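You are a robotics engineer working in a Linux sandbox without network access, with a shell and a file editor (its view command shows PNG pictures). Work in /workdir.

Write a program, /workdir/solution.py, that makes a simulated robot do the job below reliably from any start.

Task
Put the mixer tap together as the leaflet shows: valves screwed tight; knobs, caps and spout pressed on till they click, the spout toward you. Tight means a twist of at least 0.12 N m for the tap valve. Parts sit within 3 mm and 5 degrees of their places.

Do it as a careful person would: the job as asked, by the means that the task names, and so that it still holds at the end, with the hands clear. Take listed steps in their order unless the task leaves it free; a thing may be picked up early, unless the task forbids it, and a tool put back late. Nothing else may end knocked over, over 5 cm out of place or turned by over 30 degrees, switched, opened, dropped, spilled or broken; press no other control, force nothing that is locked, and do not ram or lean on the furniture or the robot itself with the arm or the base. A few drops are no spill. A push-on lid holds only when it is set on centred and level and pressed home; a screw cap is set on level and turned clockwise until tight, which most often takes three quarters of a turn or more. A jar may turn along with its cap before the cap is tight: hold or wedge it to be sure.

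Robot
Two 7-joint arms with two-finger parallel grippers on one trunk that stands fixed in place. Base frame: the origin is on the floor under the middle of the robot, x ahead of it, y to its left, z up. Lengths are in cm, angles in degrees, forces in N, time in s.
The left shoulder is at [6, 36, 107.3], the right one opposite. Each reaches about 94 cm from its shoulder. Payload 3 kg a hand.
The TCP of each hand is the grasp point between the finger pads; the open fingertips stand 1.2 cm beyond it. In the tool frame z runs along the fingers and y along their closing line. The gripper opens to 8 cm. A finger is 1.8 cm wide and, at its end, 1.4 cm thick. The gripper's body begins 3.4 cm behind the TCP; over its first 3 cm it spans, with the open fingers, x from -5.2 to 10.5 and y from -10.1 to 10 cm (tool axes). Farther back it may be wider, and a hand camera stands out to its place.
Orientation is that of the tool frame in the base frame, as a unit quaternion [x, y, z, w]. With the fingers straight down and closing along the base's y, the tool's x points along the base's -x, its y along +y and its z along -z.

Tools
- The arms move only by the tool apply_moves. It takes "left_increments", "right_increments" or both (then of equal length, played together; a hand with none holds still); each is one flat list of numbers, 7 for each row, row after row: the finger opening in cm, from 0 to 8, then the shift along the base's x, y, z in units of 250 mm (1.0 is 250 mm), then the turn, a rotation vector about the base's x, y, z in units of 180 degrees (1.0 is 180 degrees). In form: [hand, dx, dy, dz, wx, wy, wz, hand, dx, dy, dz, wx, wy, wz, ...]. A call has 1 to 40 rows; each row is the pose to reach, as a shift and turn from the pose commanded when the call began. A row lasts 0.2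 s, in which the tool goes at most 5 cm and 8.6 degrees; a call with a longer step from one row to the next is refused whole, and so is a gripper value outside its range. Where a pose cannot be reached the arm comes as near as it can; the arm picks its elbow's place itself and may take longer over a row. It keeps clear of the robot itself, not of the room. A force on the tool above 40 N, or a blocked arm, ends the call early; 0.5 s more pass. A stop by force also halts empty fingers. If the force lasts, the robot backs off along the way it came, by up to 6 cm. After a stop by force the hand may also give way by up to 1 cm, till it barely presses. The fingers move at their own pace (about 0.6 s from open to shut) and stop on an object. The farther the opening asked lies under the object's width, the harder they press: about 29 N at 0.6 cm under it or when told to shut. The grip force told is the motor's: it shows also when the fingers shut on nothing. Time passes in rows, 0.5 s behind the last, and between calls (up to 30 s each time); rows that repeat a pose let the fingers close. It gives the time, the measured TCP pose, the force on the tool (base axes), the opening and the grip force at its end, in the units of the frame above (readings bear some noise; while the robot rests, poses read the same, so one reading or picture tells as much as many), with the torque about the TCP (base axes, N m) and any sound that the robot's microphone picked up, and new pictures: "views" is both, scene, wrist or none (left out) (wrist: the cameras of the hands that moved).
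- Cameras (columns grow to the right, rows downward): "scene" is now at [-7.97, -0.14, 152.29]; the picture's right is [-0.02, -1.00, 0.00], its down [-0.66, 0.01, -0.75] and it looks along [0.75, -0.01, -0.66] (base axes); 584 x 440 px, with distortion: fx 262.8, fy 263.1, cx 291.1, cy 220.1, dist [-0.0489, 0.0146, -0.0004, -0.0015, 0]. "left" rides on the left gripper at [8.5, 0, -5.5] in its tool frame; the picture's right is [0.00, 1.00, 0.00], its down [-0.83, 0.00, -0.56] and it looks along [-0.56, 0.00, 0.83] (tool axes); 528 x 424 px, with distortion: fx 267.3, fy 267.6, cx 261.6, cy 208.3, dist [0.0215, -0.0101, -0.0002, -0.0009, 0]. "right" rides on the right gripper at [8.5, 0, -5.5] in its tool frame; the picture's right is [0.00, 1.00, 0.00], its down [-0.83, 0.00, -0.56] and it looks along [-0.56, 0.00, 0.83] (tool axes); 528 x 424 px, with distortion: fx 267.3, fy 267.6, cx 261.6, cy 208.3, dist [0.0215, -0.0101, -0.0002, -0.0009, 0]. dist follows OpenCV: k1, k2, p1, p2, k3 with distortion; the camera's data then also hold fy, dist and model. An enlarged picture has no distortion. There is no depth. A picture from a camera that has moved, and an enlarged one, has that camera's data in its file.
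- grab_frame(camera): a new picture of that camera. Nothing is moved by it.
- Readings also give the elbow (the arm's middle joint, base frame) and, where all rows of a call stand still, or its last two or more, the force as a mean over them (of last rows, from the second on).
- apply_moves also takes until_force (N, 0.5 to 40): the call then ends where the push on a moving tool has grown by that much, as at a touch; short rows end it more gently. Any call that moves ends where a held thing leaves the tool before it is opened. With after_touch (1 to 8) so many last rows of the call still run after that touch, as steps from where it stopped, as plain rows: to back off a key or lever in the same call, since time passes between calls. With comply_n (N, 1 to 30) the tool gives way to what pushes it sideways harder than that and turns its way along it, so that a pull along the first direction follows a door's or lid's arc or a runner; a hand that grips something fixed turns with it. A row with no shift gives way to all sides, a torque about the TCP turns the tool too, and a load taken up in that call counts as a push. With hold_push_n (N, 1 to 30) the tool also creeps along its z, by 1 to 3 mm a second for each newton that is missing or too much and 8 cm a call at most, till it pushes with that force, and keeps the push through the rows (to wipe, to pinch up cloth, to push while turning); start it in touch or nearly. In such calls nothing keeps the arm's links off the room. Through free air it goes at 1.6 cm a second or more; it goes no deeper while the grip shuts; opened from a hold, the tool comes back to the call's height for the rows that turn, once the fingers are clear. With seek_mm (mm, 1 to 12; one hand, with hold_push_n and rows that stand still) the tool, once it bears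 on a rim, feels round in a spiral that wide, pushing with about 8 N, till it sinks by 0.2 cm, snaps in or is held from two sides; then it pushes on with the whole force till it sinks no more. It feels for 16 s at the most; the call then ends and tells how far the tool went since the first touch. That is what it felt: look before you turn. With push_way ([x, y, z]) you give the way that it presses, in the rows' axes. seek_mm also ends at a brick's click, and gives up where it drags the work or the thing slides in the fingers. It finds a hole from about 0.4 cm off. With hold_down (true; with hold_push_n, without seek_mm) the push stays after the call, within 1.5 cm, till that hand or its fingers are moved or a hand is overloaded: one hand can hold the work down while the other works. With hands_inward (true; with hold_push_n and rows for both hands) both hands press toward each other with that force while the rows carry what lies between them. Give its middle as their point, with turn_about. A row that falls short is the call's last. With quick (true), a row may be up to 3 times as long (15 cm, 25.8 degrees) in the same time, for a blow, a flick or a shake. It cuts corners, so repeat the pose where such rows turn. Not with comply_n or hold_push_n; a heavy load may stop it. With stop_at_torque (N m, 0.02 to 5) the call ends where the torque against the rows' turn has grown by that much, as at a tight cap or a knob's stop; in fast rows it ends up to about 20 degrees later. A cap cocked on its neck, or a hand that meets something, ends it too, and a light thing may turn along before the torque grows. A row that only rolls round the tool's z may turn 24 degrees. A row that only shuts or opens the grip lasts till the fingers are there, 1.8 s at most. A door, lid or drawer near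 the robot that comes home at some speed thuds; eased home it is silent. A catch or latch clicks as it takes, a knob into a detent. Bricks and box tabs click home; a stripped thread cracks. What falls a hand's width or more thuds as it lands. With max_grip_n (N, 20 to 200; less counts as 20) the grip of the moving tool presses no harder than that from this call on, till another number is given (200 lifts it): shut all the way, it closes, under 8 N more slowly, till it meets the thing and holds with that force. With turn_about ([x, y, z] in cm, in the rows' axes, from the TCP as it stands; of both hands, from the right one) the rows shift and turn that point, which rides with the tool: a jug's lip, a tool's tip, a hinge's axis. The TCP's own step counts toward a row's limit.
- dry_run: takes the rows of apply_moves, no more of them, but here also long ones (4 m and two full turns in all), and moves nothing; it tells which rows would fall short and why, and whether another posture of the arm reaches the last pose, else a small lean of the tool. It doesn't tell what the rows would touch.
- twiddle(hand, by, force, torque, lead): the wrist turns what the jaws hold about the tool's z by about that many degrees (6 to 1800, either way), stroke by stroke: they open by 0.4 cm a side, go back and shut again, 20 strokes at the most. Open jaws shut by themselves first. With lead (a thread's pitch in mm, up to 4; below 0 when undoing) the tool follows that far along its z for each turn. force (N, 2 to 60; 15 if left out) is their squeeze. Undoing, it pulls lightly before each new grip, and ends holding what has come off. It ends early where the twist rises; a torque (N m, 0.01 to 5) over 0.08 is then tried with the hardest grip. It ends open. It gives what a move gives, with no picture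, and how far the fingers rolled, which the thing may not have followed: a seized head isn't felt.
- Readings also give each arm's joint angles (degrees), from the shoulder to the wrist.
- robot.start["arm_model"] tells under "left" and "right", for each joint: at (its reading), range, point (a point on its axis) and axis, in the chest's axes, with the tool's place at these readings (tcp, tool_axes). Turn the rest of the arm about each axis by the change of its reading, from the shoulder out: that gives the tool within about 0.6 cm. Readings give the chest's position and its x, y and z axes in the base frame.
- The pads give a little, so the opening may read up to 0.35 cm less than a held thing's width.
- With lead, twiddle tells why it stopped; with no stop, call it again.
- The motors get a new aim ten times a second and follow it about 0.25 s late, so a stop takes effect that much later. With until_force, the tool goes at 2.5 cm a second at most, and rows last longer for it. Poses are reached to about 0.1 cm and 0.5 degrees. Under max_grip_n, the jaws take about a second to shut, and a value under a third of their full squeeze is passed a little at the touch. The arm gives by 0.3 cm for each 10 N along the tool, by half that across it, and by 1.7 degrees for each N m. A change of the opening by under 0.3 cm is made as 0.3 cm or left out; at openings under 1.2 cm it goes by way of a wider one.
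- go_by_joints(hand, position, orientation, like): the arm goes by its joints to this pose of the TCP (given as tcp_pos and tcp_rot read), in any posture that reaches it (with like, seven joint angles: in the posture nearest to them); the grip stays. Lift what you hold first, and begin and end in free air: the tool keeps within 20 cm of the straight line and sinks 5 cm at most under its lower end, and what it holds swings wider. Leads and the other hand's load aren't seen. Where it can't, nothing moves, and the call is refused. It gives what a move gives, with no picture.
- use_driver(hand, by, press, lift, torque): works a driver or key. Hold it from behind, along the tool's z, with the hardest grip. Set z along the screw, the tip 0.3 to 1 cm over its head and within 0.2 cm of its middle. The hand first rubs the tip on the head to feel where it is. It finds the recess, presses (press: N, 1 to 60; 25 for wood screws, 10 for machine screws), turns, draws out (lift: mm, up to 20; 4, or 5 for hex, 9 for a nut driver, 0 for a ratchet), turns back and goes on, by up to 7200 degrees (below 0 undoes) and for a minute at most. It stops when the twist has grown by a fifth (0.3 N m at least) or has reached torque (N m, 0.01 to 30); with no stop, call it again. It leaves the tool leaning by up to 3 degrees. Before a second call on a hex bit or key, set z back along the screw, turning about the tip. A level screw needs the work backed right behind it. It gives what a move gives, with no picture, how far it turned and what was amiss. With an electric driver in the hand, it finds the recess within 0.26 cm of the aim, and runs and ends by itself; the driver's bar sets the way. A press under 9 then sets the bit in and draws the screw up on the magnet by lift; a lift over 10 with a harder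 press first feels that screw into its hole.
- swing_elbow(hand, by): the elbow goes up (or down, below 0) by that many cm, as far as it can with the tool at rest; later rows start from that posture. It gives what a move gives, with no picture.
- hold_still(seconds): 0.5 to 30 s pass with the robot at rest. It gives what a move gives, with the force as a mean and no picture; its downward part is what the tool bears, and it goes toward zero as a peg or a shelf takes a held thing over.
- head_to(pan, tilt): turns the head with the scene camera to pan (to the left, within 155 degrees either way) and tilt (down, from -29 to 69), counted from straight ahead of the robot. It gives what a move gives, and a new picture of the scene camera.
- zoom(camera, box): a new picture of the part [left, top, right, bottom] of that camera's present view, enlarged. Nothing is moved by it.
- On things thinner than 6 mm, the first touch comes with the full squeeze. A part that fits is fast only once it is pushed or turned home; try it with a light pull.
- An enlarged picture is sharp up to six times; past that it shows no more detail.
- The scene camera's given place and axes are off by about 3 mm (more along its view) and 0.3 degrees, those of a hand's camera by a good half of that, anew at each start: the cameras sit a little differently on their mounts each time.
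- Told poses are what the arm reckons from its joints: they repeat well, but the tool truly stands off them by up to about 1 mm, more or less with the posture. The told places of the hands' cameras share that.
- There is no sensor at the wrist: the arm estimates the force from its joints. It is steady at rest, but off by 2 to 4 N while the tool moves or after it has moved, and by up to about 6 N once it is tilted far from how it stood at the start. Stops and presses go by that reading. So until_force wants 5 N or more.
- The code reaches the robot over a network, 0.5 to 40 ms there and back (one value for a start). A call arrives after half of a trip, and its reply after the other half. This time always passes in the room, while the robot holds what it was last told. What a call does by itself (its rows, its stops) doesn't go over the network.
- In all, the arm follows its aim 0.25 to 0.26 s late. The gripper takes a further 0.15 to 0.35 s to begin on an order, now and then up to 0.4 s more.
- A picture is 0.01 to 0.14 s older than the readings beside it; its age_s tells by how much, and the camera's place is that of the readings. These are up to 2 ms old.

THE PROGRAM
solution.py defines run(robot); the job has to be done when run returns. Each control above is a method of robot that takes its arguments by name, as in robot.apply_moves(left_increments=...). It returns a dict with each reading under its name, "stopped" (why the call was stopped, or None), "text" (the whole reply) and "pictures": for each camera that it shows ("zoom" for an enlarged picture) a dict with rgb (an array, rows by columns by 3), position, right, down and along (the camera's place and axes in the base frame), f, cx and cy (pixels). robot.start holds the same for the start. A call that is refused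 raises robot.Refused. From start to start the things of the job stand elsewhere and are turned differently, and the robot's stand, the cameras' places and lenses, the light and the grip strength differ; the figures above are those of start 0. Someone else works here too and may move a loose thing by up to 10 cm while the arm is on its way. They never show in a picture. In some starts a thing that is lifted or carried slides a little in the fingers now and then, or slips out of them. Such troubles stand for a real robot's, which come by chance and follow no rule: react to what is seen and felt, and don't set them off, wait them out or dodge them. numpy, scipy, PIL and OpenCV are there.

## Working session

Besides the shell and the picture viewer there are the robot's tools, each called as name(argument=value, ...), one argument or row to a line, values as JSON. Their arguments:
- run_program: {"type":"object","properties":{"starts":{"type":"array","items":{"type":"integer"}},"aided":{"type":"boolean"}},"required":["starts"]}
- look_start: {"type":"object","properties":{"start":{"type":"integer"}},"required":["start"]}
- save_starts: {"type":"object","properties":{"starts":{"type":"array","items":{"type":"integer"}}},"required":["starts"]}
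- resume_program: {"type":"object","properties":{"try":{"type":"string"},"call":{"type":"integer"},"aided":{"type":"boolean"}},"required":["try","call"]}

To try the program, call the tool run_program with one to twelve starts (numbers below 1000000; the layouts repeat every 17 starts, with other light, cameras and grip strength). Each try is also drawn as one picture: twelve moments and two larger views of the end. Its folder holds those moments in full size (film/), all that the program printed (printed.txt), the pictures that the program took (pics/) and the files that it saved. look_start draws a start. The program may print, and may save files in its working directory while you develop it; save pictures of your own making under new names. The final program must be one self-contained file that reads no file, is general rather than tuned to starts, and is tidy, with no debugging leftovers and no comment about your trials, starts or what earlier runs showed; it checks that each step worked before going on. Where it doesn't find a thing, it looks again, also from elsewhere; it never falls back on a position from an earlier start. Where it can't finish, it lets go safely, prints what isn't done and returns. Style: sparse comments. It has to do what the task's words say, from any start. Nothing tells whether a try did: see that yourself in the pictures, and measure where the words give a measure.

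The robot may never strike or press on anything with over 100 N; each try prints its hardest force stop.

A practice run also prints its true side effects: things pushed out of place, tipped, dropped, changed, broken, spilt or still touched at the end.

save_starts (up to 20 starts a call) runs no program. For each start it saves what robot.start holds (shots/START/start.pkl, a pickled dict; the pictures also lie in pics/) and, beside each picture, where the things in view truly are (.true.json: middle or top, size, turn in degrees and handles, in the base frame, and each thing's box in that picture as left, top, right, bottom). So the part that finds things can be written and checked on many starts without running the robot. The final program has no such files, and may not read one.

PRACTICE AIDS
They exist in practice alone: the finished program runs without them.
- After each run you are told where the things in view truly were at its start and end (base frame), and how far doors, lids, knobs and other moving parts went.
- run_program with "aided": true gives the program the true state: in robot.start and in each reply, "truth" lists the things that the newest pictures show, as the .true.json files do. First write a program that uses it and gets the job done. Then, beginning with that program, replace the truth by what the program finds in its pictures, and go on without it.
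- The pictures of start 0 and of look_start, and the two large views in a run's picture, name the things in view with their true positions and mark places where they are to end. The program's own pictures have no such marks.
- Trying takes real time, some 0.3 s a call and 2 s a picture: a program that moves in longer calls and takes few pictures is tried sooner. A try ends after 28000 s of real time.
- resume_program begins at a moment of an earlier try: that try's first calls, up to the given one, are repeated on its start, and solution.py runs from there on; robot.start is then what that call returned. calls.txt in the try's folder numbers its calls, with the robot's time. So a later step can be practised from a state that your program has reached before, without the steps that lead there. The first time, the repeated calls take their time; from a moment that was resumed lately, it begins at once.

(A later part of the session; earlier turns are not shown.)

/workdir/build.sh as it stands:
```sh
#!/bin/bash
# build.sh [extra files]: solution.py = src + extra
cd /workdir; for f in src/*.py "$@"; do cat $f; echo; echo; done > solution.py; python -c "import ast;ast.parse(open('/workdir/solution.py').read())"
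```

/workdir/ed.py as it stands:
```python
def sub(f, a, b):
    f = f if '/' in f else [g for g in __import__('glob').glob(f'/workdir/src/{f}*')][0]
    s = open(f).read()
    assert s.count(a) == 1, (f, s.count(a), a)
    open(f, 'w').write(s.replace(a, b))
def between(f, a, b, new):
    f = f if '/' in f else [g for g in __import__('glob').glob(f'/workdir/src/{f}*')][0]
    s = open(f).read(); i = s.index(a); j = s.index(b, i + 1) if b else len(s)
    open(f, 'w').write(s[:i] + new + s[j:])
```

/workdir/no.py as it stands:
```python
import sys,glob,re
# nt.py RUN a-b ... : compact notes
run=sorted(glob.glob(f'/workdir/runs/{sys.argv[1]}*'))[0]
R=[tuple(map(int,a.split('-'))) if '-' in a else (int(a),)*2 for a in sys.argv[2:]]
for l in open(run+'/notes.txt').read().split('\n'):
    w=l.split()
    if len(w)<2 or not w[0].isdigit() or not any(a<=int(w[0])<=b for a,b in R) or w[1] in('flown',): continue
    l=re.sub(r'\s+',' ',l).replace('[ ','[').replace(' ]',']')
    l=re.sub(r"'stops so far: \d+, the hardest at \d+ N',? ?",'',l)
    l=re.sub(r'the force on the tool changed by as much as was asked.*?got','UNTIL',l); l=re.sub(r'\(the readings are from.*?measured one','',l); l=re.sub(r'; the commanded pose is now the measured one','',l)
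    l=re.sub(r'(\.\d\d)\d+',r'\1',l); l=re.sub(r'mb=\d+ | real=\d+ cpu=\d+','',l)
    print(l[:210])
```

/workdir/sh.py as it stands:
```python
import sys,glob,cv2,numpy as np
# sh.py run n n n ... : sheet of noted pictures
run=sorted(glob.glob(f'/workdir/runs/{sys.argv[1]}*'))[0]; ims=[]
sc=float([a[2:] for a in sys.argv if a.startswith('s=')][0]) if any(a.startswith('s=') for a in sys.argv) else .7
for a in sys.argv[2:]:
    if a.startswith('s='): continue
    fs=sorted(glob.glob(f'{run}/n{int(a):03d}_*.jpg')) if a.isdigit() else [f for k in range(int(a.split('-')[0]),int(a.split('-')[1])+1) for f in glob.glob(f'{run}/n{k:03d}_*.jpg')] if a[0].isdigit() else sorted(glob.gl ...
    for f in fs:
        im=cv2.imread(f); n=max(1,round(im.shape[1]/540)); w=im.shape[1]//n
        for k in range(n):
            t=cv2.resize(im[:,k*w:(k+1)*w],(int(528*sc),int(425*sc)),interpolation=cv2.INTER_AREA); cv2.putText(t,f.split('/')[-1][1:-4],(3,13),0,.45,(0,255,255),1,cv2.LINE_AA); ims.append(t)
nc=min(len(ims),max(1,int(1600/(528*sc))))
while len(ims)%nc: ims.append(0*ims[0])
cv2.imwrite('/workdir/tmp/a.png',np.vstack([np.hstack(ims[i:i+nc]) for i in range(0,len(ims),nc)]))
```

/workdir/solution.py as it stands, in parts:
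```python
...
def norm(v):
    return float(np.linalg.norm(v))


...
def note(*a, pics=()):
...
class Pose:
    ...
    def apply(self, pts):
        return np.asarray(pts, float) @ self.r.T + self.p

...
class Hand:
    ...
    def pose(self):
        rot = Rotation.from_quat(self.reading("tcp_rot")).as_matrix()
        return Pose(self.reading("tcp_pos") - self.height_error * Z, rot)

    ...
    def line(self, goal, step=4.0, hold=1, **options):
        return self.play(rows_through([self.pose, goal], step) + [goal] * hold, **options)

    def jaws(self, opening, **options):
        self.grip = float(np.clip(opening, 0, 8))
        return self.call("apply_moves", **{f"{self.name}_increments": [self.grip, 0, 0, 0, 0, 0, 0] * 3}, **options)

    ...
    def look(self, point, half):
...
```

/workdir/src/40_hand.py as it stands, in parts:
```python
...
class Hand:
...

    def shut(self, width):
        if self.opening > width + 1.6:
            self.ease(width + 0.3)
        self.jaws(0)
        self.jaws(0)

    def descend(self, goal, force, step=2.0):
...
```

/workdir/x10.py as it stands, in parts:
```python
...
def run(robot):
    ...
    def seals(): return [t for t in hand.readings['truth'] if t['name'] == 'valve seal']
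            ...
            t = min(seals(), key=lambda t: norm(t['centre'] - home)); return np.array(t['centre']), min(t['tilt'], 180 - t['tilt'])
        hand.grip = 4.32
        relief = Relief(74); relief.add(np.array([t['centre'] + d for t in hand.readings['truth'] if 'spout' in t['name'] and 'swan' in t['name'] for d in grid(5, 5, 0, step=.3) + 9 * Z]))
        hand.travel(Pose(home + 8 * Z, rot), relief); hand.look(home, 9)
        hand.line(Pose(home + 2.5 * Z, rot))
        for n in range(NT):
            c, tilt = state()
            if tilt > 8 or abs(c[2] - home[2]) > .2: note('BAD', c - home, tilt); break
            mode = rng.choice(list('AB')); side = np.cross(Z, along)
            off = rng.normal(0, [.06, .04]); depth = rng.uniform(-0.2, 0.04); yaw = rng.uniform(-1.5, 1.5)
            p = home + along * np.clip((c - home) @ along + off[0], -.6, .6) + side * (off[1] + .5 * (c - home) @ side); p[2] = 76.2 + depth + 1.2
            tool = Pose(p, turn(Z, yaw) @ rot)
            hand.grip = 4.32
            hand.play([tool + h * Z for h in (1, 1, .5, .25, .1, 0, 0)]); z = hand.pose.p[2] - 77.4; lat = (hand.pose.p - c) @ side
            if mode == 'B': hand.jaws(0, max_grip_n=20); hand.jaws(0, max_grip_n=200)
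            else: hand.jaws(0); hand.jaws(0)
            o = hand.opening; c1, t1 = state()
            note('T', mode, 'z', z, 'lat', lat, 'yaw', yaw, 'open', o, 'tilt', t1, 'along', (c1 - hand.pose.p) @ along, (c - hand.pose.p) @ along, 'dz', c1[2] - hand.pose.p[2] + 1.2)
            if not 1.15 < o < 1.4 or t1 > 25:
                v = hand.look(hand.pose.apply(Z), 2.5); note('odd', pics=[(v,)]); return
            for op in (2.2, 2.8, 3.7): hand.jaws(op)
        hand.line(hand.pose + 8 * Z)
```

run_program(
  starts=[36],
  aided=true,
)

```text
start 36: the program ran to its end; ended at 66 s after 43 calls; force stops 0; side effects: mixer board is still touched; mixer seal blue is still touched; picture: runs/045_start36/film.png
truly, at the start (base frame, cm): valve seal middle [64.2, -21.8, 76.4], turned -173.0 degrees; valve seal middle [69.1, -21.2, 76.4], turned -173.0 degrees; spout ring middle [74.1, -20.7, 76.4], turned -173.0 degrees; spout collar middle [62.9, 4.1, 74.6], turned 173.0 degrees; flow insert middle [57.4, 9.0, 74.8], turned -22.0 degrees; washer jumper middle [63.1, 20.1, 75.4], turned -178.0 degrees; valve shroud middle [85.4, 24.2, 76.1], turned 155.0 degrees; washer jumper middle [61.4, -9.8, 75.4], turned 179.0 degrees; valve shroud middle [64.7, -4.1, 76.1], turned -80.0 degrees; tap valve middle [66.2, 13.4, 75.1], turned 180.0 degrees; tap knob middle [84.2, 39.4, 75.5], turned 173.0 degrees; red index cap middle [74.1, 29.4, 74.8], turned 27.0 degrees; tap valve middle [73.0, -8.0, 75.1], turned -13.0 degrees; tap knob middle [67.1, 35.4, 75.5], turned -85.0 degrees; blue index cap middle [87.7, -5.4, 74.8], turned -157.0 degrees; swan-neck spout middle [83.3, -19.6, 83.1], turned 97.0 degrees
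truly, at the end (base frame, cm): valve seal middle [64.2, -21.8, 76.4], turned -174.0 degrees; valve seal middle [69.2, -21.1, 78.3], turned -176.0 degrees; spout ring middle [74.1, -20.7, 76.4], turned -173.0 degrees; spout collar middle [62.9, 4.1, 74.6], turned 173.0 degrees; flow insert middle [57.4, 9.0, 74.8], turned -22.0 degrees; washer jumper middle [63.1, 20.1, 75.4], turned -178.0 degrees; valve shroud middle [85.4, 24.2, 76.1], turned 155.0 degrees; washer jumper middle [61.4, -9.8, 75.4], turned 179.0 degrees; valve shroud middle [64.7, -4.1, 76.1], turned -80.0 degrees; tap valve middle [66.2, 13.4, 75.1], turned 180.0 degrees; tap knob middle [84.2, 39.4, 75.5], turned 173.0 degrees; red index cap middle [74.1, 29.4, 74.8], turned 27.0 degrees; tap valve middle [73.0, -8.0, 75.1], turned -13.0 degrees; tap knob middle [67.1, 35.4, 75.5], turned -85.0 degrees; blue index cap middle [87.7, -5.4, 74.8], turned -157.0 degrees; swan-neck spout middle [83.3, -19.6, 83.1], turned 97.0 degrees
```

```bash
cd /workdir && cut -c1-200 runs/045_start36/notes.txt | tail -n +7
```

```text
7 T A z -0.04 lat -0.054 yaw -0.754 open 1.25 tilt 1 along -0.041 -0.029 dz 0.21
8 T A z 0.0 lat 0.057 yaw 1.231 open 1.25 tilt 0 along -0.03 -0.03 dz 0.19
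9 T A z -0.11 lat -0.02 yaw 1.11 open 1.25 tilt 1 along 0.07 0.082 dz 0.27
10 T B z -0.01 lat 0.145 yaw -0.052 open 1.25 tilt 0 along 0.04 0.04 dz 0.18
11 T A z -0.17 lat 0.144 yaw -0.378 open 1.14 tilt 8 along 0.227 0.103 dz 2.25
12 odd
```

```bash
cd /workdir && python - <<'E'
s=open('x10.py').read()
s=s.replace("NT = 3","NT = 36").replace("list('AB')","list('ABBB')")
s=s.replace("note('odd', pics=[(v,)]); return","note('odd', pics=[(v,)]); hand.jaws(4.3); hand.line(hand.pose + 5 * Z); hand.look(hand.pose.apply(Z), 5)\n                if any(norm(t['centre'] - hand.pose.p) < 3.5 for t in seals()): note('STUCK'); return\n                break")
open('x10.py','w').write(s)
E
./build.sh x10.py; tail -12 solution.py
```

```text
            if mode == 'B': hand.jaws(0, max_grip_n=20); hand.jaws(0, max_grip_n=200)
            else: hand.jaws(0); hand.jaws(0)
            o = hand.opening; c1, t1 = state()
            note('T', mode, 'z', z, 'lat', lat, 'yaw', yaw, 'open', o, 'tilt', t1, 'along', (c1 - hand.pose.p) @ along, (c - hand.pose.p) @ along, 'dz', c1[2] - hand.pose.p[2] + 1.2)
            if not 1.15 < o < 1.4 or t1 > 25:
                v = hand.look(hand.pose.apply(Z), 2.5); note('odd', pics=[(v,)]); hand.jaws(4.3); hand.line(hand.pose + 5 * Z); hand.look(hand.pose.apply(Z), 5)
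                if any(norm(t['centre'] - hand.pose.p) < 3.5 for t in seals()): note('STUCK'); return
                break
            for op in (2.2, 2.8, 3.7): hand.jaws(op)
        hand.line(hand.pose + 8 * Z)
```

run_program(
  starts=[43,34,36,39,35,40],
  aided=true,
)

```text
start 43: the program ran to its end; ended at 288 s after 178 calls; force stops 0; side effects: none; picture: runs/046_start43/film.png
truly, at the start (base frame, cm): valve seal middle [71.8, -36.2, 76.4], turned 177.0 degrees; valve seal middle [76.8, -36.4, 76.4], turned 177.0 degrees; spout ring middle [81.8, -36.7, 76.4], turned 177.0 degrees; spout collar middle [60.1, -20.3, 74.6], turned 59.0 degrees; flow insert middle [63.4, -13.4, 74.8], turned -61.0 degrees; washer jumper middle [59.2, 4.9, 75.4], turned 29.0 degrees; valve shroud middle [75.4, 15.9, 76.1], turned -143.0 degrees; washer jumper middle [61.0, -35.9, 75.4], turned 126.0 degrees; valve shroud middle [83.8, -21.3, 76.1], turned -160.0 degrees; tap valve middle [64.1, 24.0, 75.1], turned -35.0 degrees; tap knob middle [86.3, -4.1, 75.5], turned 67.0 degrees; red index cap middle [60.0, 16.2, 74.8], turned -169.0 degrees; tap valve middle [69.1, 1.1, 75.3], turned 32.0 degrees; tap knob middle [67.4, 16.9, 75.5], turned 72.0 degrees; blue index cap middle [64.6, -7.0, 74.8], turned 86.0 degrees; swan-neck spout middle [91.1, -37.1, 83.1], turned 87.0 degrees
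truly, at the end (base frame, cm): valve seal middle [71.9, -37.9, 75.6], turned 169.0 degrees; valve seal middle [76.7, -36.4, 76.9], turned 177.0 degrees; spout ring middle [81.8, -36.3, 76.4], turned 176.0 degrees; spout collar middle [60.1, -20.3, 74.6], turned 59.0 degrees; flow insert middle [63.4, -13.4, 74.8], turned -61.0 degrees; washer jumper middle [59.2, 4.9, 75.4], turned 29.0 degrees; valve shroud middle [75.4, 15.9, 76.1], turned -143.0 degrees; washer jumper middle [61.0, -35.9, 75.4], turned 126.0 degrees; valve shroud middle [83.8, -21.3, 76.1], turned -160.0 degrees; tap valve middle [64.1, 24.0, 75.1], turned -35.0 degrees; tap knob middle [86.3, -4.1, 75.5], turned 67.0 degrees; red index cap middle [60.0, 16.2, 74.8], turned -169.0 degrees; tap valve middle [69.1, 1.1, 75.3], turned 32.0 degrees; tap knob middle [67.4, 16.9, 75.5], turned 72.0 degrees; blue index cap middle [64.6, -7.0, 74.8], turned 86.0 degrees; swan-neck spout middle [91.1, -36.9, 83.1], turned 85.0 degrees

start 34: the program ran to its end; ended at 520 s after 304 calls; force stops 0; side effects: none; picture: runs/046_start34/film.png
truly, at the start (base frame, cm): valve seal middle [70.4, -23.0, 76.4], turned 173.0 degrees; valve seal middle [75.4, -23.6, 76.4], turned 173.0 degrees; spout ring middle [80.4, -24.3, 76.4], turned 173.0 degrees; spout collar middle [64.7, 3.6, 74.6], turned 126.0 degrees; flow insert middle [58.4, -8.1, 74.8], turned 17.0 degrees; washer jumper middle [63.8, 12.3, 75.4], turned 37.0 degrees; valve shroud middle [85.7, 23.3, 76.1], turned 55.0 degrees; washer jumper middle [81.6, -10.1, 75.4], turned 25.0 degrees; valve shroud middle [86.2, 4.7, 76.1], turned 147.0 degrees; tap valve middle [64.1, -5.1, 75.1], turned 39.0 degrees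; tap knob middle [72.8, 27.4, 75.5], turned 81.0 degrees; red index cap middle [90.0, 29.8, 74.8], turned 1.0 degrees; tap valve middle [69.9, -4.2, 75.1], turned -83.0 degrees; tap knob middle [64.4, 23.3, 75.5], turned -144.0 degrees; blue index cap middle [69.7, -11.2, 74.8], turned -70.0 degrees; swan-neck spout middle [89.6, -25.5, 83.1], turned 83.0 degrees
truly, at the end (base frame, cm): valve seal middle [70.4, -22.9, 76.4], turned 166.0 degrees; valve seal middle [75.6, -21.5, 75.6], turned 152.0 degrees; spout ring middle [80.4, -24.3, 76.4], turned 173.0 degrees; spout collar middle [64.7, 3.6, 74.6], turned 126.0 degrees; flow insert middle [58.4, -8.1, 74.8], turned 17.0 degrees; washer jumper middle [63.8, 12.3, 75.4], turned 37.0 degrees; valve shroud middle [85.7, 23.3, 76.1], turned 55.0 degrees; washer jumper middle [81.6, -10.1, 75.4], turned 25.0 degrees; valve shroud middle [86.2, 4.7, 76.1], turned 147.0 degrees; tap valve middle [64.1, -5.1, 75.1], turned 39.0 degrees; tap knob middle [72.8, 27.4, 75.5], turned 81.0 degrees; red index cap middle [90.0, 29.8, 74.8], turned 1.0 degrees; tap valve middle [69.9, -4.2, 75.1], turned -83.0 degrees; tap knob middle [64.4, 23.3, 75.5], turned -144.0 degrees; blue index cap middle [69.7, -11.2, 74.8], turned -70.0 degrees; swan-neck spout middle [89.6, -25.5, 83.1], turned 82.0 degrees

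start 36: the program ran to its end; ended at 604 s after 365 calls; force stops 0; side effects: none; picture: runs/046_start36/film.png
truly, at the start (base frame, cm): valve seal middle [64.2, -21.8, 76.4], turned -173.0 degrees; valve seal middle [69.1, -21.2, 76.4], turned -173.0 degrees; spout ring middle [74.1, -20.7, 76.4], turned -173.0 degrees; spout collar middle [62.9, 4.1, 74.6], turned 173.0 degrees; flow insert middle [57.4, 9.0, 74.8], turned -22.0 degrees; washer jumper middle [63.1, 20.1, 75.4], turned -178.0 degrees; valve shroud middle [85.4, 24.2, 76.1], turned 155.0 degrees; washer jumper middle [61.4, -9.8, 75.4], turned 179.0 degrees; valve shroud middle [64.7, -4.1, 76.1], turned -80.0 degrees; tap valve middle [66.2, 13.4, 75.1], turned 180.0 degrees; tap knob middle [84.2, 39.4, 75.5], turned 173.0 degrees; red index cap middle [74.1, 29.4, 74.8], turned 27.0 degrees; tap valve middle [73.0, -8.0, 75.1], turned -13.0 degrees; tap knob middle [67.1, 35.4, 75.5], turned -85.0 degrees; blue index cap middle [87.7, -5.4, 74.8], turned -157.0 degrees; swan-neck spout middle [83.3, -19.6, 83.1], turned 97.0 degrees
truly, at the end (base frame, cm): valve seal middle [64.3, -21.6, 76.4], turned 175.0 degrees; valve seal middle [68.9, -21.2, 77.7], turned -172.0 degrees; spout ring middle [74.2, -20.7, 76.4], turned -173.0 degrees; spout collar middle [62.9, 4.1, 74.6], turned 173.0 degrees; flow insert middle [57.4, 9.0, 74.8], turned -22.0 degrees; washer jumper middle [63.1, 20.1, 75.4], turned -178.0 degrees; valve shroud middle [85.4, 24.2, 76.1], turned 155.0 degrees; washer jumper middle [61.4, -9.8, 75.4], turned 179.0 degrees; valve shroud middle [64.7, -4.1, 76.1], turned -80.0 degrees; tap valve middle [66.2, 13.4, 75.1], turned 180.0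 degrees; tap knob middle [84.2, 39.4, 75.5], turned 173.0 degrees; red index cap middle [74.1, 29.4, 74.8], turned 27.0 degrees; tap valve middle [73.0, -8.0, 75.1], turned -13.0 degrees; tap knob middle [67.1, 35.4, 75.5], turned -85.0 degrees; blue index cap middle [87.7, -5.4, 74.8], turned -157.0 degrees; swan-neck spout middle [83.4, -19.5, 83.1], turned 97.0 degrees

start 39: the program ran to its end; ended at 219 s after 131 calls; force stops 0; side effects: mixer seal red is still touched; picture: runs/046_start39/film.png
truly, at the start (base frame, cm): valve seal middle [72.2, -17.1, 76.4], turned 165.0 degrees; valve seal middle [77.0, -18.4, 76.4], turned 165.0 degrees; spout ring middle [81.8, -19.6, 76.4], turned 165.0 degrees; spout collar middle [66.0, 12.5, 74.6], turned 93.0 degrees; flow insert middle [88.0, 26.0, 74.8], turned 102.0 degrees; washer jumper middle [61.9, -7.9, 75.4], turned -129.0 degrees; valve shroud middle [85.7, 33.6, 76.1], turned 57.0 degrees; washer jumper middle [64.2, -22.4, 75.4], turned 102.0 degrees; valve shroud middle [62.9, -14.2, 76.1], turned -141.0 degrees; tap valve middle [64.7, 33.4, 75.1], turned 57.0 degrees; tap knob middle [83.1, 10.6, 75.5], turned 59.0 degrees; red index cap middle [62.8, 19.4, 74.8], turned -121.0 degrees; tap valve middle [65.7, -2.1, 75.1], turned 102.0 degrees; tap knob middle [58.9, 45.6, 75.5], turned 153.0 degrees; blue index cap middle [61.1, 3.0, 74.8], turned 96.0 degrees; swan-neck spout middle [90.8, -22.0, 83.1], turned 75.0 degrees
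truly, at the end (base frame, cm): valve seal middle [72.9, -15.0, 82.1], turned 163.0 degrees; valve seal middle [77.0, -18.5, 76.4], turned 165.0 degrees; spout ring middle [81.8, -19.8, 76.4], turned 165.0 degrees; spout collar middle [66.0, 12.5, 74.6], turned 93.0 degrees; flow insert middle [88.0, 26.0, 74.8], turned 102.0 degrees; washer jumper middle [61.9, -7.9, 75.4], turned -129.0 degrees; valve shroud middle [85.7, 33.6, 76.1], turned 57.0 degrees; washer jumper middle [64.2, -22.4, 75.4], turned 102.0 degrees; valve shroud middle [62.9, -14.2, 76.1], turned -141.0 degrees; tap valve middle [64.7, 33.4, 75.1], turned 57.0 degrees; tap knob middle [83.1, 10.6, 75.5], turned 59.0 degrees; red index cap middle [62.8, 19.4, 74.8], turned -121.0 degrees; tap valve middle [65.7, -2.1, 75.1], turned 102.0 degrees; tap knob middle [58.9, 45.6, 75.5], turned 153.0 degrees; blue index cap middle [61.1, 3.0, 74.8], turned 96.0 degrees; swan-neck spout middle [90.8, -22.2, 83.1], turned 75.0 degrees

start 35: the program ran to its end; ended at 265 s after 159 calls; force stops 0; side effects: none; picture: runs/046_start35/film.png
truly, at the start (base frame, cm): valve seal middle [42.0, 0.1, 76.4], turned 130.0 degrees; valve seal middle [45.2, -3.8, 76.4], turned 130.0 degrees; spout ring middle [48.4, -7.6, 76.4], turned 130.0 degrees; spout collar middle [75.6, 37.1, 74.6], turned 81.0 degrees; flow insert middle [59.5, 28.4, 74.8], turned -46.0 degrees; washer jumper middle [48.4, 20.5, 75.4], turned 71.0 degrees; valve shroud middle [81.1, 21.7, 76.1], turned 27.0 degrees; washer jumper middle [45.9, 13.3, 75.4], turned 34.0 degrees; valve shroud middle [62.9, 4.8, 76.1], turned -102.0 degrees; tap valve middle [72.3, 13.2, 75.1], turned 175.0 degrees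; tap knob middle [84.4, 30.6, 75.5], turned -158.0 degrees; red index cap middle [81.2, 43.6, 74.8], turned 61.0 degrees; tap valve middle [57.8, 34.7, 75.1], turned 139.0 degrees; tap knob middle [76.2, 51.5, 75.5], turned -109.0 degrees; blue index cap middle [36.2, 7.2, 74.8], turned 101.0 degrees; swan-neck spout middle [54.4, -14.7, 83.1], turned 40.0 degrees
truly, at the end (base frame, cm): valve seal middle [43.8, 0.2, 76.1], turned 97.0 degrees; valve seal middle [46.7, -6.8, 76.4], turned 131.0 degrees; spout ring middle [49.9, -9.6, 76.4], turned 129.0 degrees; spout collar middle [75.6, 37.1, 74.6], turned 81.0 degrees; flow insert middle [59.5, 28.4, 74.8], turned -46.0 degrees; washer jumper middle [48.4, 20.5, 75.4], turned 71.0 degrees; valve shroud middle [81.1, 21.7, 76.1], turned 27.0 degrees; washer jumper middle [45.9, 13.3, 75.4], turned 34.0 degrees; valve shroud middle [62.9, 4.8, 76.1], turned -102.0 degrees; tap valve middle [72.3, 13.2, 75.1], turned 175.0 degrees; tap knob middle [84.4, 30.6, 75.5], turned -158.0 degrees; red index cap middle [81.2, 43.6, 74.8], turned 61.0 degrees; tap valve middle [57.8, 34.7, 75.1], turned 139.0 degrees; tap knob middle [76.2, 51.5, 75.5], turned -109.0 degrees; blue index cap middle [36.2, 7.2, 74.8], turned 101.0 degrees; swan-neck spout middle [55.7, -16.8, 83.1], turned 39.0 degrees

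start 40: the program ran to its end; ended at 516 s after 305 calls; force stops 0; side effects: none; picture: runs/046_start40/film.png
truly, at the start (base frame, cm): valve seal middle [70.6, -24.1, 76.4], turned 171.0 degrees; valve seal middle [75.5, -24.8, 76.4], turned 171.0 degrees; spout ring middle [80.5, -25.6, 76.4], turned 171.0 degrees; spout collar middle [83.1, -14.3, 74.6], turned 142.0 degrees; flow insert middle [58.9, 46.6, 74.8], turned -135.0 degrees; washer jumper middle [66.7, 15.3, 75.4], turned -30.0 degrees; valve shroud middle [67.0, 25.6, 76.1], turned -11.0 degrees; washer jumper middle [62.5, -4.7, 75.4], turned 142.0 degrees; valve shroud middle [87.6, -5.1, 76.1], turned 109.0 degrees; tap valve middle [83.7, 35.3, 75.1], turned 43.0 degrees; tap knob middle [73.0, 32.6, 75.5], turned 157.0 degrees; red index cap middle [86.6, 22.4, 74.8], turned 174.0 degrees; tap valve middle [62.3, 7.7, 75.1], turned -136.0 degrees; tap knob middle [79.9, 24.2, 75.5], turned 142.0 degrees; blue index cap middle [55.3, -4.7, 74.7], turned -144.0 degrees; swan-neck spout middle [89.6, -27.0, 83.1], turned 81.0 degrees
truly, at the end (base frame, cm): valve seal middle [70.2, -26.7, 75.6], turned 160.0 degrees; valve seal middle [75.4, -24.8, 76.4], turned 139.0 degrees; spout ring middle [80.5, -25.6, 76.4], turned 172.0 degrees; spout collar middle [83.1, -14.3, 74.6], turned 142.0 degrees; flow insert middle [58.9, 46.6, 74.8], turned -135.0 degrees; washer jumper middle [66.7, 15.3, 75.4], turned -30.0 degrees; valve shroud middle [67.0, 25.6, 76.1], turned -11.0 degrees; washer jumper middle [62.5, -4.7, 75.4], turned 142.0 degrees; valve shroud middle [87.6, -5.1, 76.1], turned 109.0 degrees; tap valve middle [83.7, 35.3, 75.1], turned 43.0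 degrees; tap knob middle [73.0, 32.6, 75.5], turned 157.0 degrees; red index cap middle [86.6, 22.4, 74.8], turned 174.0 degrees; tap valve middle [62.3, 7.7, 75.1], turned -136.0 degrees; tap knob middle [79.9, 24.2, 75.5], turned 142.0 degrees; blue index cap middle [55.3, -4.7, 74.7], turned -144.0 degrees; swan-neck spout middle [89.7, -27.0, 83.1], turned 81.0 degrees
```

```bash
cd /workdir; python - <<'E'
import glob,re,numpy as np
for f in sorted(glob.glob('runs/046*/notes.txt')):
    L=open(f).read().split('\n'); n={'A':0,'B':0}; 
    for i,l in enumerate(L):
        w=l.split()
        if len(w)>2 and w[1]=='T':
            n[w[2]]+=1
            if float(w[12])>6 or not 1.2<float(w[10])<1.35: print('  ',l[:130])
        elif len(w)>1 and w[1] in('BAD','STUCK','event'): print('  ',l[:100])
    print(f,n)
E
```

```text
   30 T A z -0.11 lat 0.053 yaw -0.416 open 1.32 tilt 8 along -0.047 -0.035 dz 0.54
   43 T B z -0.07 lat -0.066 yaw -1.227 open 1.3 tilt 7 along 0.135 0.036 dz 0.34
   54 T A z 0.05 lat 0.02 yaw -0.726 open 0.16 tilt 89 along 0.058 -0.029 dz 1.01
runs/046_start34/notes.txt {'A': 12, 'B': 36}
   25 T A z -0.03 lat 0.054 yaw 0.295 open 1.14 tilt 59 along 0.206 0.087 dz 1.34
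   27 T B z -0.18 lat 0.022 yaw -0.385 open 1.14 tilt 35 along -2.67 -1.179 dz 0.38
runs/046_start35/notes.txt {'A': 10, 'B': 14}
   25 T A z -0.13 lat 0.15 yaw -0.445 open 1.25 tilt 12 along -0.025 -0.037 dz 0.47
   36 T A z -0.13 lat 0.042 yaw -0.181 open 1.25 tilt 8 along 0.017 0.017 dz 0.53
   40 T A z -0.11 lat -0.017 yaw 1.283 open 1.25 tilt 9 along -0.014 -0.014 dz 0.44
   64 T A z -0.02 lat 0.011 yaw 0.762 open 0.15 tilt 87 along -0.193 -0.094 dz 1.25
runs/046_start36/notes.txt {'A': 12, 'B': 46}
   15 T B z -0.05 lat -0.045 yaw 1.233 open 1.32 tilt 8 along -0.19 -0.19 dz 0.42
   24 T A z -0.17 lat -0.098 yaw -0.579 open 1.16 tilt 55 along 0.088 -0.045 dz 1.44
   26 STUCK
runs/046_start39/notes.txt {'A': 4, 'B': 16}
   18 T A z 0.01 lat 0.057 yaw -0.594 open 0.17 tilt 64 along 0.191 0.049 dz 0.44
   54 T A z -0.07 lat 0.051 yaw 0.386 open 1.26 tilt 9 along 0.055 -0.044 dz 0.43
runs/046_start40/notes.txt {'A': 11, 'B': 37}
   25 T A z -0.05 lat -0.088 yaw -1.139 open 0.17 tilt 86 along -0.08 -0.08 dz 1.15
   32 T A z -0.01 lat -0.124 yaw -0.904 open 0.19 tilt 89 along -0.251 -0.155 dz 1.87
runs/046_start43/notes.txt {'A': 7, 'B': 20}
```

```bash
cd /workdir
python - <<'E'
from ed import *
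sub('40','''        self.jaws(0)
        self.jaws(0)
''','''        self.jaws(0, max_grip_n=20)
        self.jaws(0, max_grip_n=200)
''')
sub('40','''    def shut(self, width):
''','''    def shut(self, width):
        """Closes gently at first, since a quick touch flips a rubber seal."""
''')
E
python no.py 039_start34 95-150 | cut -c1-250
```

```text
95 after washer jumper 0.55 0.92 [0.08 0.09 -1.34] [-0.00 -0.01 1.] TRUE d[-0.05 -0.13 0.09] tilt 0
96 seated True True True
97 plan valve seal 11.90 ('right', 0.0, False) q=[0, 3] t=289
98 sight valve seal 0.52 [75.39 -23.63 76.22] [0.05 0.24 0.03] [-0. -0. 1.] TRUE d[0. 0.03 -0.02] tilt 0
99 down [-0.01 0.03 -0.10] 1.0 [0.1 0.7 2.5] False
100 grip 1.28 3.02 24.6
101 onward set down 8.47
102 held valve seal 1.27 [-0.00 0. 1.09] 0.27 [-0.33 0.03 1.08] [0.01 0.00 -1.] 0.47 [-0.87 -0.00 1.37] [0.13 0.01 -0.99] TRUE d[-0.21 -0.16 0.22] tilt 11 x [-0.86 -0.49 0.00]
103 plan valve seal 0.47 ('left', 0.0, False) q=[0, -5] t=334
104 fly right True 3.0 [44. 34. -5. 66. 3. 81. 9.] [-34. -30. 0. 142. 0. 67. 1.]
106 fly left True 3.0 [-34. -30. -0. 142. -0. 68. 1.] [24. 9. -0. 103. -0. 68. 54.]
108 sight valve seal 0.58 [60.76 10.89 74.01] [-0.21 -0.12 0.02] [-0. -0. 1.] TRUE d[0.04 0.01 -0.01] tilt 0
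109 down [0.00 -0.00 0.09] 3.0 [-1.5 0.7 2.6] False
110 grip 1.29 3.02 24.2
111 onward fit 0.22
112 held valve seal 1.3 [0.03 0. 1.22] 0.58 [-0.27 0.00 1.21] [0.02 0.00 -1.] 0.60 [-0.15 0.00 1.12] [0.01 0.00 -1.] TRUE d[-0.21 -0.21 0.15] tilt 0 x [-0.70 -0.70 0.00]
113 mark 0.55 [0.04 0. 0.00]
114 in [] [-0.03 -0.06 0.39] 0.36 [0.2 0.1 -0.1] TRUE d[-0.2 -0.22 0.2] tilt 1
115 after valve seal 0.48 0.77 [-0.21 -0.28 0.00] [-0.18 -0.19 0.96] TRUE d[-0.08 -0.07 0.2] tilt 13
116 seated True False True
117 nudge [-0.27 -0.33 0.29] 0.87
118 after valve seal 0.46 0.79 [0.04 0.00 -0.02] [-0.00 -0.01 1.] TRUE d[-0.07 0. 0.02] tilt 0
119 seated True True True
120 plan valve seal 3.32 ('right', 0.0, False) q=[11, 0] t=390
121 fly left True 3.0 [11. 39. 13. 58. -8. 84. -17.] [-35. -30. 0. 142. 0. 67. 0.]
123 fly right True 3.0 [-34. -30. -1. 142. -0. 67. 1.] [11. 18. 0. 90. 0. 72. 19.]
125 sight valve seal 0.52 [70.41 -22.96 76.21] [0.04 -0.00 0.03] [-0. -0. 1.] TRUE d[-0.02 0.07 -0.02] tilt 0
126 down [0.04 -0.06 0.04] 1.0 [-0.5 0. 2.6] False
127 grip 1.29 3.02 23.7
128 onward fit 0.32
129 held valve seal 1.29 [0.06 0. 1.12] 0.29 [-0.35 -0.00 1.12] [0.03 -0.00 -0.99] 0.52 [-0.33 0.01 1.03] [0.10 -0.01 -0.99] TRUE d[-0.18 -0.29 0.27] tilt 9 x [-0.70 -0.70 -0.00]
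130 mark 0.53 [0.02 0.10 0.00]
131 in [] [0.00 -0.01 0.45] 0.46 [-0.2 -0.1 0.9] TRUE d[-0.19 -0.28 0.34] tilt 10
132 after valve seal 0.43 0.72 [-0.49 -0.21 0.02] [-0.25 -0.15 0.95] TRUE d[-0.04 -0.05 0.08] tilt 17
133 seated True False True
134 nudge [-0.57 -0.26 0.30] 0.44
135 after valve seal 0.46 0.72 [-0.61 -0.33 0.17] [-0.31 -0.15 0.93] TRUE d[0.09 -0.03 -0.07] tilt 21
136 seated True False True
137 nudge [-0.71 -0.38 0.45] 0.23
138 fly right True 3.0 [17. 54. 21. 37. -17. 90. -84.] [26. 52. 0. 38. 0. 89. -93.]
140 after valve seal 0.49 0.70 [-0.62 -0.39 0.18] [-0.32 -0.16 0.93] TRUE d[0.1 0.03 -0.07] tilt 21
141 seated True False True
142 nudge [-0.72 -0.44 0.45] 0.21
143 TROUBLE the valve seal doesn't sit right
144 plan valve seal 3.40 ('right', 0.0, False) q=[0, 1] t=464
145 sight valve seal 0.43 [75.32 -2.97 81.56] [-0.03 -0.07 -0.02] [-0.32 -0.16 0.93] TRUE d[0.14 0.01 -0.05] tilt 22
146 down [-0.00 0.01 0.01] 0.5 [0.4 -0.1 0.8] False
147 grip 2.87 3.02 23.5
148 onward fit 0.39
149 held valve seal 2.87 [0.04 0. 1.15] 0.07 [-0.16 0.00 1.15] [-0.00 -0. -1.] 0.12 [0.12 -0.00 0.34] [-0.42 0.00 -0.90] TRUE d[0.12 -0.13 -0.01] tilt 4 x [0.71 -0.70 0.00]
150 mark 0.53 [-0.05 0.05 -0.00]
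```

```bash
cd /workdir && cat src/05_dev.py; cat > t23.py <<'E'
import glob,re,numpy as np
for f in sorted(glob.glob('runs/03[1-9]*/notes.txt')):
    for l in open(f):
        if ' held valve seal' in l and 'TRUE' in l:
            v=[np.array(x.split(),float) for x in re.findall(r'\[([^\]]*)\]',l)]
            w=re.sub(r'\[[^\]]*\]','V',l).split()
            prior,near,nax,far,fax,d,x=v[:7]
            if f.startswith('runs/038') or f.startswith('runs/037'): continue
            print(f[5:17],w[0],'open',w[4],'prior %.2f %.2f'%(prior[0],prior[2]),'near %.2f %.2f'%(near[0],near[2]),'s',w[6],'far %.2f %.2f'%(far[0],far[2]),'s',w[9],'TRUE x %.2f z %.2f'%(near[0]+d@x,near[2]-d[2]),'tilt',w[w.index('tilt')+1])
E
python t23.py; python sh.py 039_start34 102 112 129 s=.7
```

```text
import time as _time
np.set_printoptions(precision=3, suppress=True, linewidth=200)
_N = [0]
def note(*a, pics=()):
    _N[0] += 1
    with open('notes.txt', 'a') as f: print(_N[0], *[round(float(x), 3) if isinstance(x, (float, np.floating)) else x for x in a], file=f)
    ims = []
    for v, *sets in pics:
        im = np.ascontiguousarray(v.rgb.clip(0, 255).astype(np.uint8))
        for pts, col in zip(sets, ((0, 255, 255), (255, 0, 255), (0, 255, 0))):
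            for u in v.project(pts):
                if abs(u).max() < 5000: cv2.circle(im, (int(u[0] * 8), int(u[1] * 8)), 4, col, -1, cv2.LINE_AA, 3)
        ims.append(cv2.copyMakeBorder(im[:900], 0, max(0, 425 - im.shape[0]), 0, 0, 0))
    if ims:
        cv2.imwrite(f"n{_N[0]:03d}_{str(a[0]).replace(' ', '_')}.jpg", np.hstack(ims)[..., ::-1], [1, 88])
def drawn(views, shape, pose):
    return [(v, pose.apply(outline(v, shape, pose, 0.12)[0])) for v in views]
def brief(r):
    return [l[:170] for l in r['text'].split('\n') if not any(l.startswith(k) for k in ('left_','right_','chest','head','time_s','truth','left joints','right joints'))]
def tru(hand, kind, near):
    T = [t for t in hand.readings.get('truth') or [] if t['name'] == kind.name]
    if not T: return ''
    t = min(T, key=lambda t: norm(t['centre'] - near.p)); return f"TRUE d{(t['centre'] - near.apply(kind.middle if kind is not SPOUT else [4.35, 0, 7.8])).round(2)} tilt {t['tilt']}"
_T0 = _time.time()
import resource as _res
def hand_time(job): return f"q={[int(h.reading('joint angles')[2]) for h in job.hands]} mb={_res.getrusage(0).ru_maxrss//1024} t={job.hands[0].readings['time_s']:.0f} real={_time.time() - _T0:.0f} cpu={_time.process_time():.0f}"
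031_start11/ 212 open 1.26 prior 0.05 1.15 near 0.06 1.15 s 0.413 far -0.11 1.27 s 0.436 TRUE x 0.10 z 1.16 tilt 0
031_start21/ 132 open 1.27 prior -0.00 1.22 near -0.13 1.22 s 0.466 far -0.22 1.29 s 0.475 TRUE x 0.08 z 1.18 tilt 0
031_start21/ 143 open 1.27 prior 0.09 1.27 near 0.05 1.27 s 0.539 far -0.07 1.36 s 0.563 TRUE x 0.21 z 1.34 tilt 1
031_start21/ 173 open 1.27 prior -0.02 1.22 near -0.15 1.22 s 0.511 far -0.40 1.39 s 0.519 TRUE x -0.04 z 1.15 tilt 4
031_start22/ 101 open 1.28 prior 0.04 1.19 near 0.05 1.20 s 0.452 far -0.12 1.32 s 0.495 TRUE x 0.03 z 1.25 tilt 1
031_start22/ 111 open 1.28 prior -0.01 1.16 near -0.08 1.17 s 0.532 far -0.20 1.26 s 0.561 TRUE x 0.01 z 1.14 tilt 1
031_start22/ 126 open 1.28 prior -0.03 1.24 near 0.01 1.24 s 0.472 far -0.13 1.33 s 0.486 TRUE x 0.08 z 1.30 tilt 1
031_start23/ 107 open 1.28 prior -0.01 1.15 near -0.03 1.15 s 0.561 far -0.06 1.17 s 0.561 TRUE x 0.20 z 1.03 tilt 2
031_start23/ 117 open 1.28 prior 0.02 1.20 near -0.05 1.20 s 0.515 far -0.08 1.23 s 0.525 TRUE x 0.07 z 1.04 tilt 0
031_start23/ 150 open 1.28 prior 0.05 1.21 near 0.03 1.21 s 0.512 far -0.10 1.31 s 0.531 TRUE x 0.11 z 1.27 tilt 0
031_start7/n 104 open 1.26 prior 0.45 1.35 near 0.40 1.35 s 0.38 far 0.23 1.49 s 0.429 TRUE x 0.36 z 1.39 tilt 2
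031_start7/n 118 open 1.26 prior 0.04 1.29 near 0.01 1.29 s 0.521 far -0.27 1.50 s 0.541 TRUE x 0.06 z 1.36 tilt 0
031_start9/n 124 open 1.25 prior -0.07 1.27 near -0.12 1.28 s 0.482 far -0.25 1.37 s 0.514 TRUE x 0.02 z 1.25 tilt 2
031_start9/n 134 open 1.29 prior 0.02 1.23 near 0.03 1.24 s 0.491 far -0.10 1.33 s 0.509 TRUE x 0.09 z 1.28 tilt 1
035_start10/ 100 open 1.25 prior 0.05 1.12 near -0.01 1.12 s 0.483 far -0.34 1.34 s 0.46 TRUE x 0.05 z 1.25 tilt 1
035_start10/ 111 open 1.25 prior 0.01 1.08 near -0.06 1.09 s 0.501 far -0.19 1.17 s 0.514 TRUE x 0.03 z 1.14 tilt 1
035_start11/ 114 open 1.26 prior -0.02 1.04 near -0.06 1.04 s 0.45 far -0.23 1.16 s 0.479 TRUE x -0.06 z 1.09 tilt 0
035_start11/ 125 open 1.26 prior 0.04 1.20 near -0.00 1.21 s 0.481 far -0.11 1.28 s 0.499 TRUE x 0.11 z 1.26 tilt 0
035_start11/ 139 open 1.26 prior -0.05 1.09 near -0.10 1.09 s 0.474 far -0.21 1.17 s 0.49 TRUE x -0.03 z 1.10 tilt 1
035_start12/ 102 open 1.27 prior 0.38 1.30 near 0.14 1.30 s 0.378 far 0.07 1.35 s 0.423 TRUE x 0.28 z 1.20 tilt 6
035_start12/ 139 open 1.27 prior -0.62 1.42 near -0.95 1.42 s 0.557 far -1.07 1.49 s 0.545 TRUE x -0.65 z 1.21 tilt 177
035_start14/ 102 open 1.26 prior 0.03 1.05 near 0.32 1.06 s 0.366 far -0.26 1.50 s 0.54 TRUE x 0.04 z 1.25 tilt 1
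035_start14/ 114 open 1.26 prior 0.02 1.15 near -0.23 1.15 s 0.487 far -0.28 1.18 s 0.489 TRUE x -0.03 z 0.97 tilt 4
035_start21/ 102 open 1.27 prior -0.04 1.09 near -0.24 1.09 s 0.424 far -0.27 1.11 s 0.431 TRUE x -0.01 z 0.98 tilt 3
035_start21/ 112 open 1.27 prior 0.04 1.26 near -0.20 1.26 s 0.56 far -0.22 1.28 s 0.564 TRUE x 0.07 z 1.16 tilt 3
035_start21/ 126 open 1.27 prior 0.02 1.21 near 0.06 1.21 s 0.478 far -0.13 1.35 s 0.524 TRUE x 0.05 z 1.25 tilt 1
035_start7/n 128 open 1.26 prior 0.41 1.26 near 0.29 1.26 s 0.468 far 0.14 1.37 s 0.478 TRUE x 0.45 z 1.26 tilt 2
035_start7/n 142 open 1.26 prior 0.03 1.14 near -0.02 1.14 s 0.49 far -0.19 1.27 s 0.524 TRUE x 0.07 z 1.12 tilt 2
036_start13/ 99 open 1.25 prior -0.04 1.13 near -0.05 1.13 s 0.57 far -0.36 1.35 s 0.596 TRUE x 0.07 z 1.18 tilt 0
036_start13/ 111 open 1.25 prior -0.00 1.10 near -0.06 1.10 s 0.568 far -0.36 1.31 s 0.561 TRUE x 0.03 z 1.05 tilt 2
036_start15/ 110 open 1.26 prior -0.01 1.10 near -0.06 1.11 s 0.448 far -0.19 1.21 s 0.461 TRUE x 0.01 z 1.10 tilt 1
036_start15/ 124 open 1.26 prior 0.04 1.15 near 0.01 1.15 s 0.48 far -0.19 1.30 s 0.514 TRUE x 0.12 z 1.22 tilt 0
036_start16/ 87 open 1.25 prior 0.02 1.11 near -0.44 1.12 s 0.37 far -0.55 1.24 s 0.499 TRUE x -0.03 z 1.05 tilt 7
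036_start16/ 97 open 1.29 prior 0.07 1.22 near -0.07 1.23 s 0.521 far -0.13 1.27 s 0.53 TRUE x 0.17 z 1.29 tilt 1
036_start16/ 111 open 1.25 prior -0.04 1.09 near -0.09 1.09 s 0.538 far -0.15 1.14 s 0.552 TRUE x 0.04 z 1.16 tilt 2
036_start26/ 139 open 1.26 prior 0.71 1.34 near 0.67 1.34 s 0.289 far 0.54 1.45 s 0.3 TRUE x 0.72 z 1.36 tilt 1
036_start27/ 104 open 1.27 prior 0.01 1.34 near -0.09 1.34 s 0.489 far -0.39 1.56 s 0.486 TRUE x 0.02 z 1.20 tilt 1
036_start27/ 115 open 1.27 prior 0.04 1.14 near -0.07 1.14 s 0.512 far -0.16 1.20 s 0.52 TRUE x 0.02 z 1.07 tilt 1
036_start6/n 90 open 1.27 prior -0.03 1.16 near -0.10 1.17 s 0.495 far -0.42 1.40 s 0.516 TRUE x -0.01 z 1.08 tilt 0
036_start6/n 100 open 1.27 prior 0.02 1.24 near -0.05 1.25 s 0.548 far -0.14 1.31 s 0.562 TRUE x 0.09 z 1.22 tilt 0
036_start6/n 114 open 1.27 prior 0.04 1.15 near 0.03 1.16 s 0.497 far -0.28 1.38 s 0.491 TRUE x 0.03 z 1.12 tilt 0
039_start34/ 102 open 1.27 prior -0.01 1.09 near -0.34 1.08 s 0.276 far -0.88 1.38 s 0.475 TRUE x -0.07 z 0.86 tilt 11
039_start34/ 112 open 1.3 prior 0.03 1.22 near -0.28 1.21 s 0.583 far -0.16 1.13 s 0.607 TRUE x 0.02 z 1.06 tilt 0
039_start34/ 129 open 1.29 prior 0.06 1.13 near -0.35 1.12 s 0.292 far -0.34 1.04 s 0.527 TRUE x -0.02 z 0.85 tilt 9
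039_start34/ 149 open 2.87 prior 0.04 1.16 near -0.17 1.16 s 0.075 far 0.12 0.35 s 0.127 TRUE x 0.01 z 1.17 tilt 4
039_start35/ 95 open 1.26 prior 0.00 1.18 near 0.02 1.18 s 0.462 far -0.12 1.28 s 0.493 TRUE x 0.10 z 1.12 tilt 0
039_start35/ 107 open 1.26 prior 0.02 1.18 near -0.05 1.18 s 0.471 far -0.15 1.25 s 0.492 TRUE x 0.11 z 1.13 tilt 0
039_start36/ 104 open 1.29 prior 0.40 1.10 near 0.35 1.11 s 0.425 far 0.18 1.23 s 0.475 TRUE x 0.49 z 1.19 tilt 0
039_start36/ 118 open 1.25 prior 0.02 1.09 near -0.01 1.09 s 0.441 far -0.20 1.22 s 0.484 TRUE x 0.14 z 1.14 tilt 0
039_start37/ 114 open 1.27 prior -0.05 1.15 near 0.03 1.15 s 0.581 far -0.09 1.24 s 0.608 TRUE x 0.15 z 1.11 tilt 1
039_start37/ 126 open 1.27 prior -0.01 1.19 near -0.26 1.18 s 0.486 far -0.30 1.21 s 0.502 TRUE x 0.02 z 0.95 tilt 7
039_start39/ 115 open 1.28 prior 0.01 1.09 near -0.03 1.10 s 0.481 far -0.14 1.19 s 0.492 TRUE x 0.04 z 1.02 tilt 0
039_start39/ 125 open 1.28 prior 0.03 1.25 near -0.07 1.25 s 0.511 far -0.12 1.29 s 0.518 TRUE x 0.26 z 1.16 tilt 1
039_start39/ 139 open 1.28 prior -0.01 1.04 near -0.18 1.04 s 0.499 far -0.25 1.08 s 0.512 TRUE x -0.01 z 0.84 tilt 4
039_start43/ 120 open 1.64 prior -0.01 1.04 near -0.45 1.04 s 0.091 far 0.08 0.11 s 0.156 TRUE x 0.01 z 0.92 tilt 1
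```

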